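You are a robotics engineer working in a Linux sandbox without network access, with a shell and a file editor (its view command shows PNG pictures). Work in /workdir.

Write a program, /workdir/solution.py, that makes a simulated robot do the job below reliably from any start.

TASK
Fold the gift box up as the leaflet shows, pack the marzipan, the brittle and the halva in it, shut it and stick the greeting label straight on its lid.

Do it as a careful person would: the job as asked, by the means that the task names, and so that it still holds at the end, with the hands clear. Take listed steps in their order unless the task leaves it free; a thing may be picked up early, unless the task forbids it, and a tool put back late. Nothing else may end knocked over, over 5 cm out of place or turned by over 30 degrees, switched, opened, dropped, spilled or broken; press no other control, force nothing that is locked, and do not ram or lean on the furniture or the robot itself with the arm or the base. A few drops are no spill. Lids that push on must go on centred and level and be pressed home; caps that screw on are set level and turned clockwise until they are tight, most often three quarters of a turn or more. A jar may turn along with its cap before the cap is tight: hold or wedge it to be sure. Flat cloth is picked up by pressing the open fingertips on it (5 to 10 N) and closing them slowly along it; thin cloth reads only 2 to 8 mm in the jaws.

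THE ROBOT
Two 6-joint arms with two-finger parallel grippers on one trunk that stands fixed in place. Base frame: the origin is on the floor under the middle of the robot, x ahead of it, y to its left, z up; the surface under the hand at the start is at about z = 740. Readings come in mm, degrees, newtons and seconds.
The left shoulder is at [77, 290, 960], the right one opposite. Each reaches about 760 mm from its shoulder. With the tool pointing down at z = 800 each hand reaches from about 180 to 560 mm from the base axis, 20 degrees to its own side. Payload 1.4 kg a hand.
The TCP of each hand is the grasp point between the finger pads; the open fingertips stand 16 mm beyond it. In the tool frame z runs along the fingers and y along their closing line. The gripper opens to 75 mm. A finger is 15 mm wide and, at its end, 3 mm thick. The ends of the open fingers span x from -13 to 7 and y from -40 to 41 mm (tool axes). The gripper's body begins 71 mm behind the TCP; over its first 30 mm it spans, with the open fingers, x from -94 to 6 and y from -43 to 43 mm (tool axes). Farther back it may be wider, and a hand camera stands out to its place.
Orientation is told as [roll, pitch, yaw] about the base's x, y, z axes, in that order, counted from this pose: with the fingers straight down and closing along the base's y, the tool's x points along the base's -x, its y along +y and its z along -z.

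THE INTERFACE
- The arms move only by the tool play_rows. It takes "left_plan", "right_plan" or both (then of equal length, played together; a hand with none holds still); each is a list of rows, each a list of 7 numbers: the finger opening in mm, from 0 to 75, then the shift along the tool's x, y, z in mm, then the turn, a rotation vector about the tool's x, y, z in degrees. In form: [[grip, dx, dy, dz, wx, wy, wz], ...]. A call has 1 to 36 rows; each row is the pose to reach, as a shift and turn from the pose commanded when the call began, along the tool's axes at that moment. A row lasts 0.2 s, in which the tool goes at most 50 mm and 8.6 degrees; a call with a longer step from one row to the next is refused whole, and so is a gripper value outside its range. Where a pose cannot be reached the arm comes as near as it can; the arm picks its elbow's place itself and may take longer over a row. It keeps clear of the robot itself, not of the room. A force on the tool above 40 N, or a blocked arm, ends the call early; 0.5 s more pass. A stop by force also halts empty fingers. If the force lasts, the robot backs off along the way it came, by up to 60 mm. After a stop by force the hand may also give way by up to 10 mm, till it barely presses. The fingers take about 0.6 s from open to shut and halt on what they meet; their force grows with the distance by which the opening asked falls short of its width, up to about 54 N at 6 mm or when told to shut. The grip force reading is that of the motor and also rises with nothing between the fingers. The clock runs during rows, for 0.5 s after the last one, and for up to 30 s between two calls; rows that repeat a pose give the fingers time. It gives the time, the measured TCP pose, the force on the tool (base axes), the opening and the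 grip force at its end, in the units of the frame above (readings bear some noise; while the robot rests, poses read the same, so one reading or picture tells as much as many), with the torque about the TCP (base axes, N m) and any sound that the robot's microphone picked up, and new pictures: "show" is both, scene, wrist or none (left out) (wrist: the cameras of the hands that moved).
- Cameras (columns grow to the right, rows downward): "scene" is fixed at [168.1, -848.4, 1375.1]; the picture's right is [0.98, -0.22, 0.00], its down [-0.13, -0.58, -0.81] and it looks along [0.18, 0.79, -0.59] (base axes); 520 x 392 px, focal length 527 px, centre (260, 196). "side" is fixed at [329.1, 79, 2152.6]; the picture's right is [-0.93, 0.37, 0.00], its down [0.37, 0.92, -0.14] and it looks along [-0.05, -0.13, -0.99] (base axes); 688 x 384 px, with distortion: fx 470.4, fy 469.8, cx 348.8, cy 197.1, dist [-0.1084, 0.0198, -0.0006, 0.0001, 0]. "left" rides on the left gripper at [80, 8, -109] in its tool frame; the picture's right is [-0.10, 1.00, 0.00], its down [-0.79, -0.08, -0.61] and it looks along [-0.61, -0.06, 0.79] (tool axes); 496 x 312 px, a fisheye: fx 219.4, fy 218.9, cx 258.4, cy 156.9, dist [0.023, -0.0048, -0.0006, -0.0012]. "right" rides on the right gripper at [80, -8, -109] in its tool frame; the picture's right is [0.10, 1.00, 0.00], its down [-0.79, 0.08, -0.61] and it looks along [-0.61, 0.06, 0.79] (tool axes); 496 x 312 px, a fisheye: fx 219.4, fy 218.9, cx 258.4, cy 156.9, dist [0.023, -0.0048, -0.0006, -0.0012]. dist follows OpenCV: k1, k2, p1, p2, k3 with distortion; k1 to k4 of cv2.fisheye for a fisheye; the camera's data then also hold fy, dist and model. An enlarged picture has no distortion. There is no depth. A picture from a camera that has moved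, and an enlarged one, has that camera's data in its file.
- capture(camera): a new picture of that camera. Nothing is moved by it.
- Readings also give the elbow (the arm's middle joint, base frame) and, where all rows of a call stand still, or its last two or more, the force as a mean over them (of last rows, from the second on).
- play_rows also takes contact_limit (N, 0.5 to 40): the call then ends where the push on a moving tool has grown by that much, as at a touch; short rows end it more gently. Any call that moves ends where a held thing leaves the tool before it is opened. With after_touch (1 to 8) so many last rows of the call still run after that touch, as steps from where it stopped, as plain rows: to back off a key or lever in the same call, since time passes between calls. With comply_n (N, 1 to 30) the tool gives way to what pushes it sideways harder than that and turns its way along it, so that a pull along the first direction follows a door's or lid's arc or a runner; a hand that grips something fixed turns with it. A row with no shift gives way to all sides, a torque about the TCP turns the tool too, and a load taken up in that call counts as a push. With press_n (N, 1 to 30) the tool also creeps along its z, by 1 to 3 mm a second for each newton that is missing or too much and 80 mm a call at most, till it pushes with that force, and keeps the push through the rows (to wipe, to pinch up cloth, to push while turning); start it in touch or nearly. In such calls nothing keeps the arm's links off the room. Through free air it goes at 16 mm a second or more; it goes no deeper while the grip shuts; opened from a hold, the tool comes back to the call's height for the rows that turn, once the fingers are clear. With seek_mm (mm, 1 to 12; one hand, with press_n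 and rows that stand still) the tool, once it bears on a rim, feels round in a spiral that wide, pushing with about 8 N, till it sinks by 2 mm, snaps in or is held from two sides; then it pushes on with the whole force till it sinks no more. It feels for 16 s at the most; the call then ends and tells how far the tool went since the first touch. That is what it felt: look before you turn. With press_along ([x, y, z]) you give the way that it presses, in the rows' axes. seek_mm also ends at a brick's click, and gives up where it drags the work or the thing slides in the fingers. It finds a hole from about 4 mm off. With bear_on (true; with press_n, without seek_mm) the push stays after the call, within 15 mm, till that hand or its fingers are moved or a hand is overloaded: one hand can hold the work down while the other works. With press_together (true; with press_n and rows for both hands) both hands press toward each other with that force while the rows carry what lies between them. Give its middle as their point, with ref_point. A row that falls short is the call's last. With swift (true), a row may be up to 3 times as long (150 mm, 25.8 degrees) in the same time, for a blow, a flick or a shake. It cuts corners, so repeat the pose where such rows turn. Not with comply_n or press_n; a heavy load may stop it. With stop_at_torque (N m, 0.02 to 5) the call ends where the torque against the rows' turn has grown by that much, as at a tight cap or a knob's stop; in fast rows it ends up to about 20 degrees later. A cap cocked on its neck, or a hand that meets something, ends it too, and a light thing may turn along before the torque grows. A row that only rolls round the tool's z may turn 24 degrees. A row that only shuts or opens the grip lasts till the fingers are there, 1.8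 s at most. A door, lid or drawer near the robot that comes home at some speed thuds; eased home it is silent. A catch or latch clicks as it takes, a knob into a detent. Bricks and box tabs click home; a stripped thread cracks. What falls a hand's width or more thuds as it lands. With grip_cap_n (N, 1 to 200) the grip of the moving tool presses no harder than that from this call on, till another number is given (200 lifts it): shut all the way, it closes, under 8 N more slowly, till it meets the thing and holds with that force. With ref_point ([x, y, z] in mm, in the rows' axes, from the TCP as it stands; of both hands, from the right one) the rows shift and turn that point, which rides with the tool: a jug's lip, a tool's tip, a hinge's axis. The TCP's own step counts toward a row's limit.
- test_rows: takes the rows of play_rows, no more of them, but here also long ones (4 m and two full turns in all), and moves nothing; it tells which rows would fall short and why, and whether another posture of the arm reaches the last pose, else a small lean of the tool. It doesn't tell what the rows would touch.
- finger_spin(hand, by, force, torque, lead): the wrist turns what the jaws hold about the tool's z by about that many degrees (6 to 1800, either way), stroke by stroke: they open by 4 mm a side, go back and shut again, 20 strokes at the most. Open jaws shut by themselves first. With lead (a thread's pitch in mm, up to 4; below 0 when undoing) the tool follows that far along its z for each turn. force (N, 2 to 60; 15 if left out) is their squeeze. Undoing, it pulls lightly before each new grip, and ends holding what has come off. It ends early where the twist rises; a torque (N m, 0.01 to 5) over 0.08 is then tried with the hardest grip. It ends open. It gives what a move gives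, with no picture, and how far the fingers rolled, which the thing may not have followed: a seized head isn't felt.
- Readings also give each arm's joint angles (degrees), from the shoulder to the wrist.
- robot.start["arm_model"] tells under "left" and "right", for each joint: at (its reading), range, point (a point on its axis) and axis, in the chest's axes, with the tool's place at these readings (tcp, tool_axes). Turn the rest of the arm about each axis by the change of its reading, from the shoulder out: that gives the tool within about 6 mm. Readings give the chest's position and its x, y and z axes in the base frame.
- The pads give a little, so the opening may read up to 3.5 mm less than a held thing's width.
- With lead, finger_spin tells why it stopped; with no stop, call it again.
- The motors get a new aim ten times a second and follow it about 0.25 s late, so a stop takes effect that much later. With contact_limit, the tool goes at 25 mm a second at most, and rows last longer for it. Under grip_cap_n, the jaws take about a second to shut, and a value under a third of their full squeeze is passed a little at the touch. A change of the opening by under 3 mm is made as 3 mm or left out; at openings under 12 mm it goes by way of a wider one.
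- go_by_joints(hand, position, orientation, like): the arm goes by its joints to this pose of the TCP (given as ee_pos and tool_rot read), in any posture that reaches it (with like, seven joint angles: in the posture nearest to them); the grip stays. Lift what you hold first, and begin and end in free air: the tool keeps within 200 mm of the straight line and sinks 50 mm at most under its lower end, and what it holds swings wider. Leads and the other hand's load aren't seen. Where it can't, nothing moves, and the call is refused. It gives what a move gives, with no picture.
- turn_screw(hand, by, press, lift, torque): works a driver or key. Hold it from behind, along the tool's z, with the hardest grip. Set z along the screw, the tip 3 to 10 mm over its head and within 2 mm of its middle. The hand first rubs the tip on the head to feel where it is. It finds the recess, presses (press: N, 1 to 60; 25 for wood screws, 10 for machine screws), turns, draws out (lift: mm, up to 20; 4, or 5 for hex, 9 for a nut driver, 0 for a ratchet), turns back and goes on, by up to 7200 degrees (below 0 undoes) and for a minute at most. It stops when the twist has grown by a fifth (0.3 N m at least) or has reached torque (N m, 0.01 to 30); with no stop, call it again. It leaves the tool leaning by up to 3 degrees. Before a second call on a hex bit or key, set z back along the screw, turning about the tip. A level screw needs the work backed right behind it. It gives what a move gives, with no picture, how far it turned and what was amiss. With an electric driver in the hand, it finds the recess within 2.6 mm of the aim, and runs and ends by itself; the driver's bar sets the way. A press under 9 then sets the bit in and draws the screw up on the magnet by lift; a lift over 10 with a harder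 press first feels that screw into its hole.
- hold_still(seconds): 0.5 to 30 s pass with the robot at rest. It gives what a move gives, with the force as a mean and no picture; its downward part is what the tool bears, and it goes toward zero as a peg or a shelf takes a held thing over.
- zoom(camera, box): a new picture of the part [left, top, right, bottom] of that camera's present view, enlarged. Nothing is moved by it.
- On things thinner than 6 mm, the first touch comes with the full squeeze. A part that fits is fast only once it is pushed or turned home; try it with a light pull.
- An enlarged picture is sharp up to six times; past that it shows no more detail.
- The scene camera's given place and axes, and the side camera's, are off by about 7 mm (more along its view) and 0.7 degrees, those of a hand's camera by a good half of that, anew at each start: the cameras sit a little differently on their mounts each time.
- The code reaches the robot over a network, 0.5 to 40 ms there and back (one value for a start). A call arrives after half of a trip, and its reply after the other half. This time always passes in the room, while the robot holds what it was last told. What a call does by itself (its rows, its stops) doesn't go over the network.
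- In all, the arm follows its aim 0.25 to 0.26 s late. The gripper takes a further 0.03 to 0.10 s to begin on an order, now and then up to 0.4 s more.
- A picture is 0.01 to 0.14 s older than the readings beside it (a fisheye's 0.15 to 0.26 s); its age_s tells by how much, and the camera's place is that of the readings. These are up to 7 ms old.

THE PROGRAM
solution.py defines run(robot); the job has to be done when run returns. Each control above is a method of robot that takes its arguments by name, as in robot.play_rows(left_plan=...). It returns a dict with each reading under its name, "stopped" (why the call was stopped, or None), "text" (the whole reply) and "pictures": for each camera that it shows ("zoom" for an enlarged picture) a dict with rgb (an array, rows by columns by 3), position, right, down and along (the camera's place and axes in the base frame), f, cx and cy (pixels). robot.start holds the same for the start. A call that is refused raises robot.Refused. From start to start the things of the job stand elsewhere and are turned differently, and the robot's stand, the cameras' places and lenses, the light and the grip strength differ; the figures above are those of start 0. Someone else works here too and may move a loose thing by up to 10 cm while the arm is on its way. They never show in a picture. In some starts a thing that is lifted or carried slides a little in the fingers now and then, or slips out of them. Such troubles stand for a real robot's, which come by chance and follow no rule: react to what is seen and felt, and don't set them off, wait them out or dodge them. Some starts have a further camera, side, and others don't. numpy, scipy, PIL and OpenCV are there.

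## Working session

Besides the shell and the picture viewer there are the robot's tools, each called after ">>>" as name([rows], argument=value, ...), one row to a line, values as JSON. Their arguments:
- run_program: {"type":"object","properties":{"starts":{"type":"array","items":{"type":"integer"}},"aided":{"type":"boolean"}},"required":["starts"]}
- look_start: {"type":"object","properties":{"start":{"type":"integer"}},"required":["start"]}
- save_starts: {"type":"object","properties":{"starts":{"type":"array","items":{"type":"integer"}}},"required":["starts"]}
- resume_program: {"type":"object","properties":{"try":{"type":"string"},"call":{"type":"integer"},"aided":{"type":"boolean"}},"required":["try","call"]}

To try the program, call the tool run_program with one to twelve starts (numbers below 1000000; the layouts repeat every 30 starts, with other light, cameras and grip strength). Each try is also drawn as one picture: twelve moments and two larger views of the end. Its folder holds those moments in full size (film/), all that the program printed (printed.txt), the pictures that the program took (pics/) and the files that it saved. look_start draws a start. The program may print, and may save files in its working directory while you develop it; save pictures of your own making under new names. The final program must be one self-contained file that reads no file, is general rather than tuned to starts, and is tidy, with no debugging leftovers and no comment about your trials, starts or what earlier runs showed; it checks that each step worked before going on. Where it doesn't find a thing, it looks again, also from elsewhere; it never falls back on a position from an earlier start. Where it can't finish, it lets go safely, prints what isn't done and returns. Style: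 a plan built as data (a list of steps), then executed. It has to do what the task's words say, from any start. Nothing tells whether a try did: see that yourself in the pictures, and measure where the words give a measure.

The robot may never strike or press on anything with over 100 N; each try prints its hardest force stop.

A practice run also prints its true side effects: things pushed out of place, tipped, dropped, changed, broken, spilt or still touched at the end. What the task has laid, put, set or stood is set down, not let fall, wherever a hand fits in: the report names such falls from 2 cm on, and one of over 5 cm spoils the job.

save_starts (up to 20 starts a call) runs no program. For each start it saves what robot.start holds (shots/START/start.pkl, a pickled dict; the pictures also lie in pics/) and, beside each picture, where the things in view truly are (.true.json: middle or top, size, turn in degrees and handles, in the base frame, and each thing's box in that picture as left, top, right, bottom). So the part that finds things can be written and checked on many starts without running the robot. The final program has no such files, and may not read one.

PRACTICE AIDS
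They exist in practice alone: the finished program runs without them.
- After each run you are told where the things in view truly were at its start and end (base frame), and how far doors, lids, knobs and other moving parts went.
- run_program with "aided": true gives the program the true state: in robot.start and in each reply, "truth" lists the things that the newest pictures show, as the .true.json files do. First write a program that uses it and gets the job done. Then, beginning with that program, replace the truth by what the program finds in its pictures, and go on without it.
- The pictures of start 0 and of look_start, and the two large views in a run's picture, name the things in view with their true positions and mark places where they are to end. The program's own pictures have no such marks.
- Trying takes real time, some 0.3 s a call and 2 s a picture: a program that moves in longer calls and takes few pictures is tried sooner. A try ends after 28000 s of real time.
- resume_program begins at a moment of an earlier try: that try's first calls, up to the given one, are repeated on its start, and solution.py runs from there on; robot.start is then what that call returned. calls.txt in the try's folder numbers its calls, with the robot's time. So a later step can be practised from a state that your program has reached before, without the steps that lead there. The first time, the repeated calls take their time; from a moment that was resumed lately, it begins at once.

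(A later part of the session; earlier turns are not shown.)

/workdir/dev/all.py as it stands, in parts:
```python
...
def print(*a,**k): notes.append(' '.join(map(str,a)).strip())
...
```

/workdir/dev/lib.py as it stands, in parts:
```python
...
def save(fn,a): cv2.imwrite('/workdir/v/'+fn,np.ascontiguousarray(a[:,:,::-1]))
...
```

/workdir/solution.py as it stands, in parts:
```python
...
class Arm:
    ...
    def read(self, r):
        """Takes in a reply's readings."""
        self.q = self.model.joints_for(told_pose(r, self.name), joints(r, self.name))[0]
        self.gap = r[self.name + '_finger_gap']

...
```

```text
truly, at the start (base frame, mm): gift box middle [310.0, -24.0, 741.0], turned -80.0 degrees; marzipan middle [519.0, 235.0, 757.0], turned 38.0 degrees; gift box inside top [314.0, -23.0, 743.0], turned -80.0 degrees; brittle middle [464.0, 296.0, 756.0], turned 42.0 degrees; halva middle [409.0, 357.0, 757.0], turned 46.0 degrees; greeting label middle [472.0, -388.0, 815.0], turned -75.0 degrees; gift box left inner wall middle [276.0, 173.0, 741.0], turned to 0.0 degrees (shut 90.0, open 0.0); gift box left wall top middle [282.0, 139.0, 741.0], turned to 0.0 degrees (shut 90.0, open 0.0); gift box left back ear middle [380.0, 112.0, 741.0], turned to 0.0 degrees (shut 90.0, open 0.0); gift box left outer wall middle [288.0, 104.0, 741.0], turned to 0.0 degrees (shut 90.0, open 0.0); gift box left lid wing middle [474.0, 116.0, 741.0], turned to 0.0 degrees (shut 90.0, open 0.0); sweets board middle [464.0, 296.0, 744.0], turned 42.0 degrees; gift box front wall middle [219.0, -39.0, 741.0], turned to 0.0 degrees (shut 90.0, open 0.0); gift box right front ear middle [241.0, -160.0, 741.0], turned to -0.0 degrees (shut 90.0, open 0.0); gift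 box right outer wall middle [332.0, -152.0, 741.0], turned to 0.0 degrees (shut 90.0, open 0.0); gift box left front ear middle [199.0, 81.0, 741.0], turned to -0.0 degrees (shut 90.0, open 0.0)
truly, at the end (base frame, mm): gift box middle [388.0, -22.0, 741.0], turned -85.0 degrees; marzipan middle [387.0, 38.0, 752.0], turned 2.0 degrees; gift box inside top [392.0, -21.0, 743.0], turned -85.0 degrees; brittle middle [394.0, -73.0, 751.0], turned 2.0 degrees; halva middle [387.0, -12.0, 752.0], turned 2.0 degrees; greeting label middle [386.0, -18.0, 804.0], turned -86.0 degrees; gift box left wall top middle [381.0, 73.0, 805.0], turned to 83.3 degrees (shut 90.0, open 0.0); gift box right wall top middle [396.0, -117.0, 805.0], turned to 83.9 degrees (shut 90.0, open 0.0); gift box left front ear middle [346.0, 70.0, 772.0], turned to 89.5 degrees (shut 90.0, open 0.0); gift box left outer wall middle [380.0, 77.0, 773.0], turned to 89.6 degrees (shut 90.0, open 0.0); gift box left lid wing middle [382.0, 63.0, 779.0], turned to 95.3 degrees (shut 90.0, open 0.0); gift box left inner wall middle [381.0, 69.0, 774.0], turned to 96.0 degrees (shut 90.0, open 0.0); gift box right front ear middle [362.0, -119.0, 772.0], turned to 89.5 degrees (shut 90.0, open 0.0); gift box right outer wall middle [396.0, -120.0, 773.0], turned to 89.6 degrees (shut 90.0, open 0.0); gift box right lid wing middle [396.0, -108.0, 779.0], turned to 90.2 degrees (shut 90.0, open 0.0); gift box right inner wall middle [396.0, -113.0, 774.0], turned to 95.4 degrees (shut 90.0, open 0.0)
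truly, parts that move: gift box left inner wall turns from 90 (shut) to 0 (open) degrees: 0 at the start, 0 to 100.8 on the way, 96 at the end; gift box left wall top turns from 90 (shut) to 0 (open) degrees: 0 at the start, 0 to 98.9 on the way, 83.3 at the end; gift box left back ear turns from 90 (shut) to 0 (open) degrees: 0 at the start, 0 to 152.6 on the way, 89.6 at the end; gift box left outer wall turns from 90 (shut) to 0 (open) degrees: 0 at the start, -0.1 to 90.4 on the way, 89.6 at the end; gift box left lid wing turns from 90 (shut) to 0 (open) degrees: 0 at the start, -1.4 to 160.5 on the way, 95.3 at the end; gift box front wall turns from 90 (shut) to 0 (open) degrees: 0 at the start, -0.1 to 147.8 on the way, 89.3 at the end; gift box right front ear turns from 90 (shut) to 0 (open) degrees: -0 at the start, -31.7 to 159.6 on the way, 89.5 at the end; gift box right outer wall turns from 90 (shut) to 0 (open) degrees: 0 at the start, 0 to 90.5 on the way, 89.6 at the end
The label lies 9 mm from the lid's middle, 1 degrees off straight.

start 148: the program ran to its end; ended at 1016 s after 433 calls; force stops 0; side effects: none; picture: runs/206_start148/film.png
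truly, at the start (base frame, mm): gift box middle [329.0, 10.0, 741.0], turned -86.0 degrees; marzipan middle [450.0, 361.0, 757.0], turned -63.0 degrees; gift box inside top [333.0, 10.0, 743.0], turned -86.0 degrees; brittle middle [520.0, 404.0, 756.0], turned -59.0 degrees; halva middle [590.0, 446.0, 757.0], turned -55.0 degrees; greeting label middle [449.0, -299.0, 815.0], turned -61.0 degrees; gift box front wall middle [237.0, 4.0, 741.0], turned to -0.0 degrees (shut 90.0, open 0.0); gift box right front ear middle [246.0, -118.0, 741.0], turned to -0.0 degrees (shut 90.0, open 0.0); gift box right outer wall middle [338.0, -120.0, 741.0], turned to 0.0 degrees (shut 90.0, open 0.0); gift box left front ear middle [229.0, 126.0, 741.0], turned to -0.0 degrees (shut 90.0, open 0.0); gift box back wall middle [422.0, 16.0, 741.0], turned to -0.0 degrees (shut 90.0, open 0.0); gift box left outer wall middle [320.0, 140.0, 741.0], turned to 0.0 degrees (shut 90.0, open 0.0); gift box right wall top middle [341.0, -154.0, 741.0], turned to 0.0 degrees (shut 90.0, open 0.0); gift box right back ear middle [429.0, -106.0, 741.0], turned to 0.0 degrees (shut 90.0, open 0.0); gift box left wall top middle [318.0, 174.0, 741.0], turned to 0.0 degrees (shut 90.0, open 0.0); gift box right inner wall middle [343.0, -189.0, 741.0], turned to 0.0 degrees (shut 90.0, open 0.0)
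truly, at the end (base frame, mm): gift box middle [372.0, -28.0, 741.0], turned -83.0 degrees; marzipan middle [370.0, 30.0, 752.0], turned 6.0 degrees; gift box inside top [376.0, -27.0, 743.0], turned -83.0 degrees; brittle middle [384.0, -80.0, 751.0], turned 5.0 degrees; halva middle [376.0, -21.0, 752.0], turned 7.0 degrees; greeting label middle [368.0, -27.0, 804.0], turned -82.0 degrees; gift box right wall top middle [384.0, -122.0, 805.0], turned to 77.3 degrees (shut 90.0, open 0.0); gift box left wall top middle [361.0, 67.0, 805.0], turned to 83.9 degrees (shut 90.0, open 0.0); gift box left front ear middle [326.0, 62.0, 772.0], turned to 89.5 degrees (shut 90.0, open 0.0); gift box left lid wing middle [362.0, 59.0, 779.0], turned to 90.3 degrees (shut 90.0, open 0.0); gift box right outer wall middle [385.0, -125.0, 773.0], turned to 89.7 degrees (shut 90.0, open 0.0); gift box right front ear middle [350.0, -126.0, 772.0], turned to 89.6 degrees (shut 90.0, open 0.0); gift box left outer wall middle [360.0, 70.0, 773.0], turned to 89.6 degrees (shut 90.0, open 0.0); gift box right lid wing middle [383.0, -112.0, 779.0], turned to 95.1 degrees (shut 90.0, open 0.0); gift box right inner wall middle [384.0, -118.0, 775.0], turned to 101.9 degrees (shut 90.0, open 0.0); gift box left inner wall middle [361.0, 63.0, 774.0], turned to 95.4 degrees (shut 90.0, open 0.0)
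truly, parts that move: gift box front wall turns from 90 (shut) to 0 (open) degrees: -0 at the start, -0 to 147.1 on the way, 89.3 at the end; gift box right front ear turns from 90 (shut) to 0 (open) degrees: -0 at the start, -28 to 151 on the way, 89.6 at the end; gift box right outer wall turns from 90 (shut) to 0 (open) degrees: 0 at the start, 0 to 90.4 on the way, 89.7 at the end; gift box left front ear turns from 90 (shut) to 0 (open) degrees: -0 at the start, -29.4 to 146.1 on the way, 89.5 at the end; gift box back wall turns from 90 (shut) to 0 (open) degrees: -0 at the start, -0.1 to 138.3 on the way, 91.1 at the end; gift box left outer wall turns from 90 (shut) to 0 (open) degrees: 0 at the start, -0.3 to 90.4 on the way, 89.6 at the end; gift box right wall top turns from 90 (shut) to 0 (open) degrees: 0 at the start, 0 to 80 on the way, 77.3 at the end; gift box right back ear turns from 90 (shut) to 0 (open) degrees: 0 at the start, -3.9 to 149.2 on the way, 89.6 at the end
The label lies 7 mm from the lid's middle, 0 degrees off straight.
```

```bash
cd /workdir; cmp solution.py final_206.py && echo same; python3 - <<'E'
from PIL import Image, ImageDraw
import glob
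ks=[121,123,125,140,142,143,145,146,147,148]
o=Image.new('RGB',(400*4,400*3))
for i,k in enumerate(ks):
    m=Image.open(f'/workdir/runs/206_start{k}/film.png').convert('RGB'); w,h=m.size
    m=m.crop((w//2,600,w,h)); m.thumbnail((400,400)); ImageDraw.Draw(m).text((4,4),str(k),fill=(255,0,0))
    f=Image.open(sorted(glob.glob(f'/workdir/runs/206_start{k}/pics/*_left.png'))[-1]).convert('RGB').crop((100,0,420,220)).resize((400,275))
    ImageDraw.Draw(f).text((4,4),str(k),fill=(255,0,0)); o.paste(f,(i%4*400,i//4*280))
o.crop((0,0,1600,840)).save('/workdir/v/a.png')
E
cat runs/206_start*/printed.txt | sort | uniq -c
```

```text
same
      2 The label lies 1 mm from the lid's middle, 1 degrees off straight.
      1 The label lies 3 mm from the lid's middle, 0 degrees off straight.
      1 The label lies 3 mm from the lid's middle, 1 degrees off straight.
      1 The label lies 5 mm from the lid's middle, 1 degrees off straight.
      1 The label lies 7 mm from the lid's middle, 0 degrees off straight.
      1 The label lies 7 mm from the lid's middle, 2 degrees off straight.
      1 The label lies 8 mm from the lid's middle, 1 degrees off straight.
      1 The label lies 9 mm from the lid's middle, 0 degrees off straight.
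      1 The label lies 9 mm from the lid's middle, 1 degrees off straight.
      2 lift the left side flap: the side flap is not in the jaws
      1 roll the right side over the ears: the tabs did not click
```

View /workdir/v/a.png

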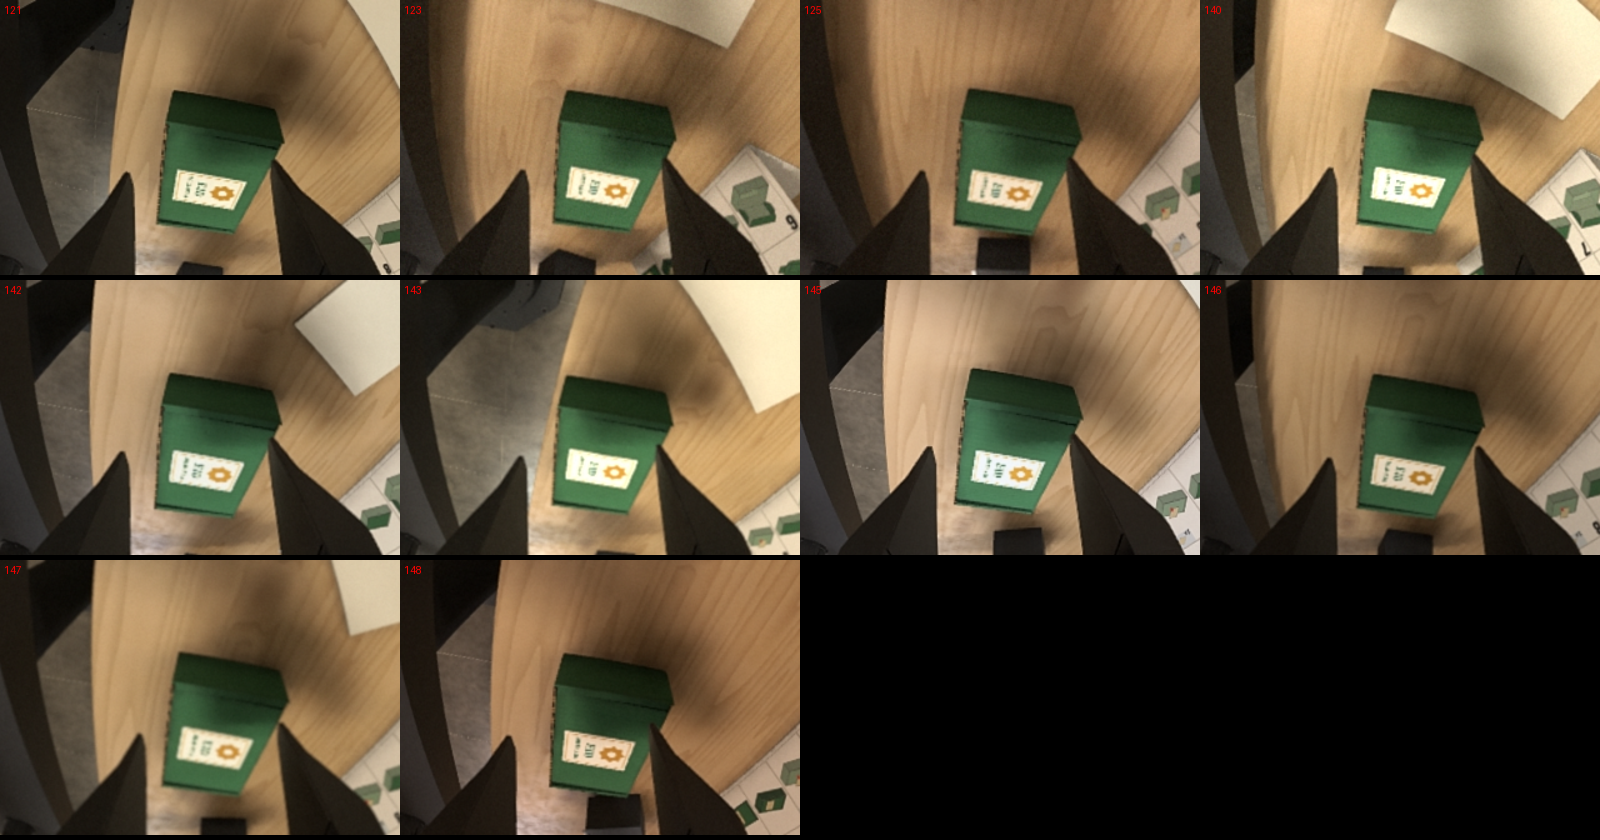

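```bash
cd /workdir && cmp solution.py final_206.py && echo same && python3 -c "import ast;ast.parse(open('solution.py').read());print('parses')" && wc -l solution.py && grep -nE "open\(|truth|pickle|imwrite|\.save\(|np\.load" solution.py | head
```

```text
same
parses
2864 solution.py
```

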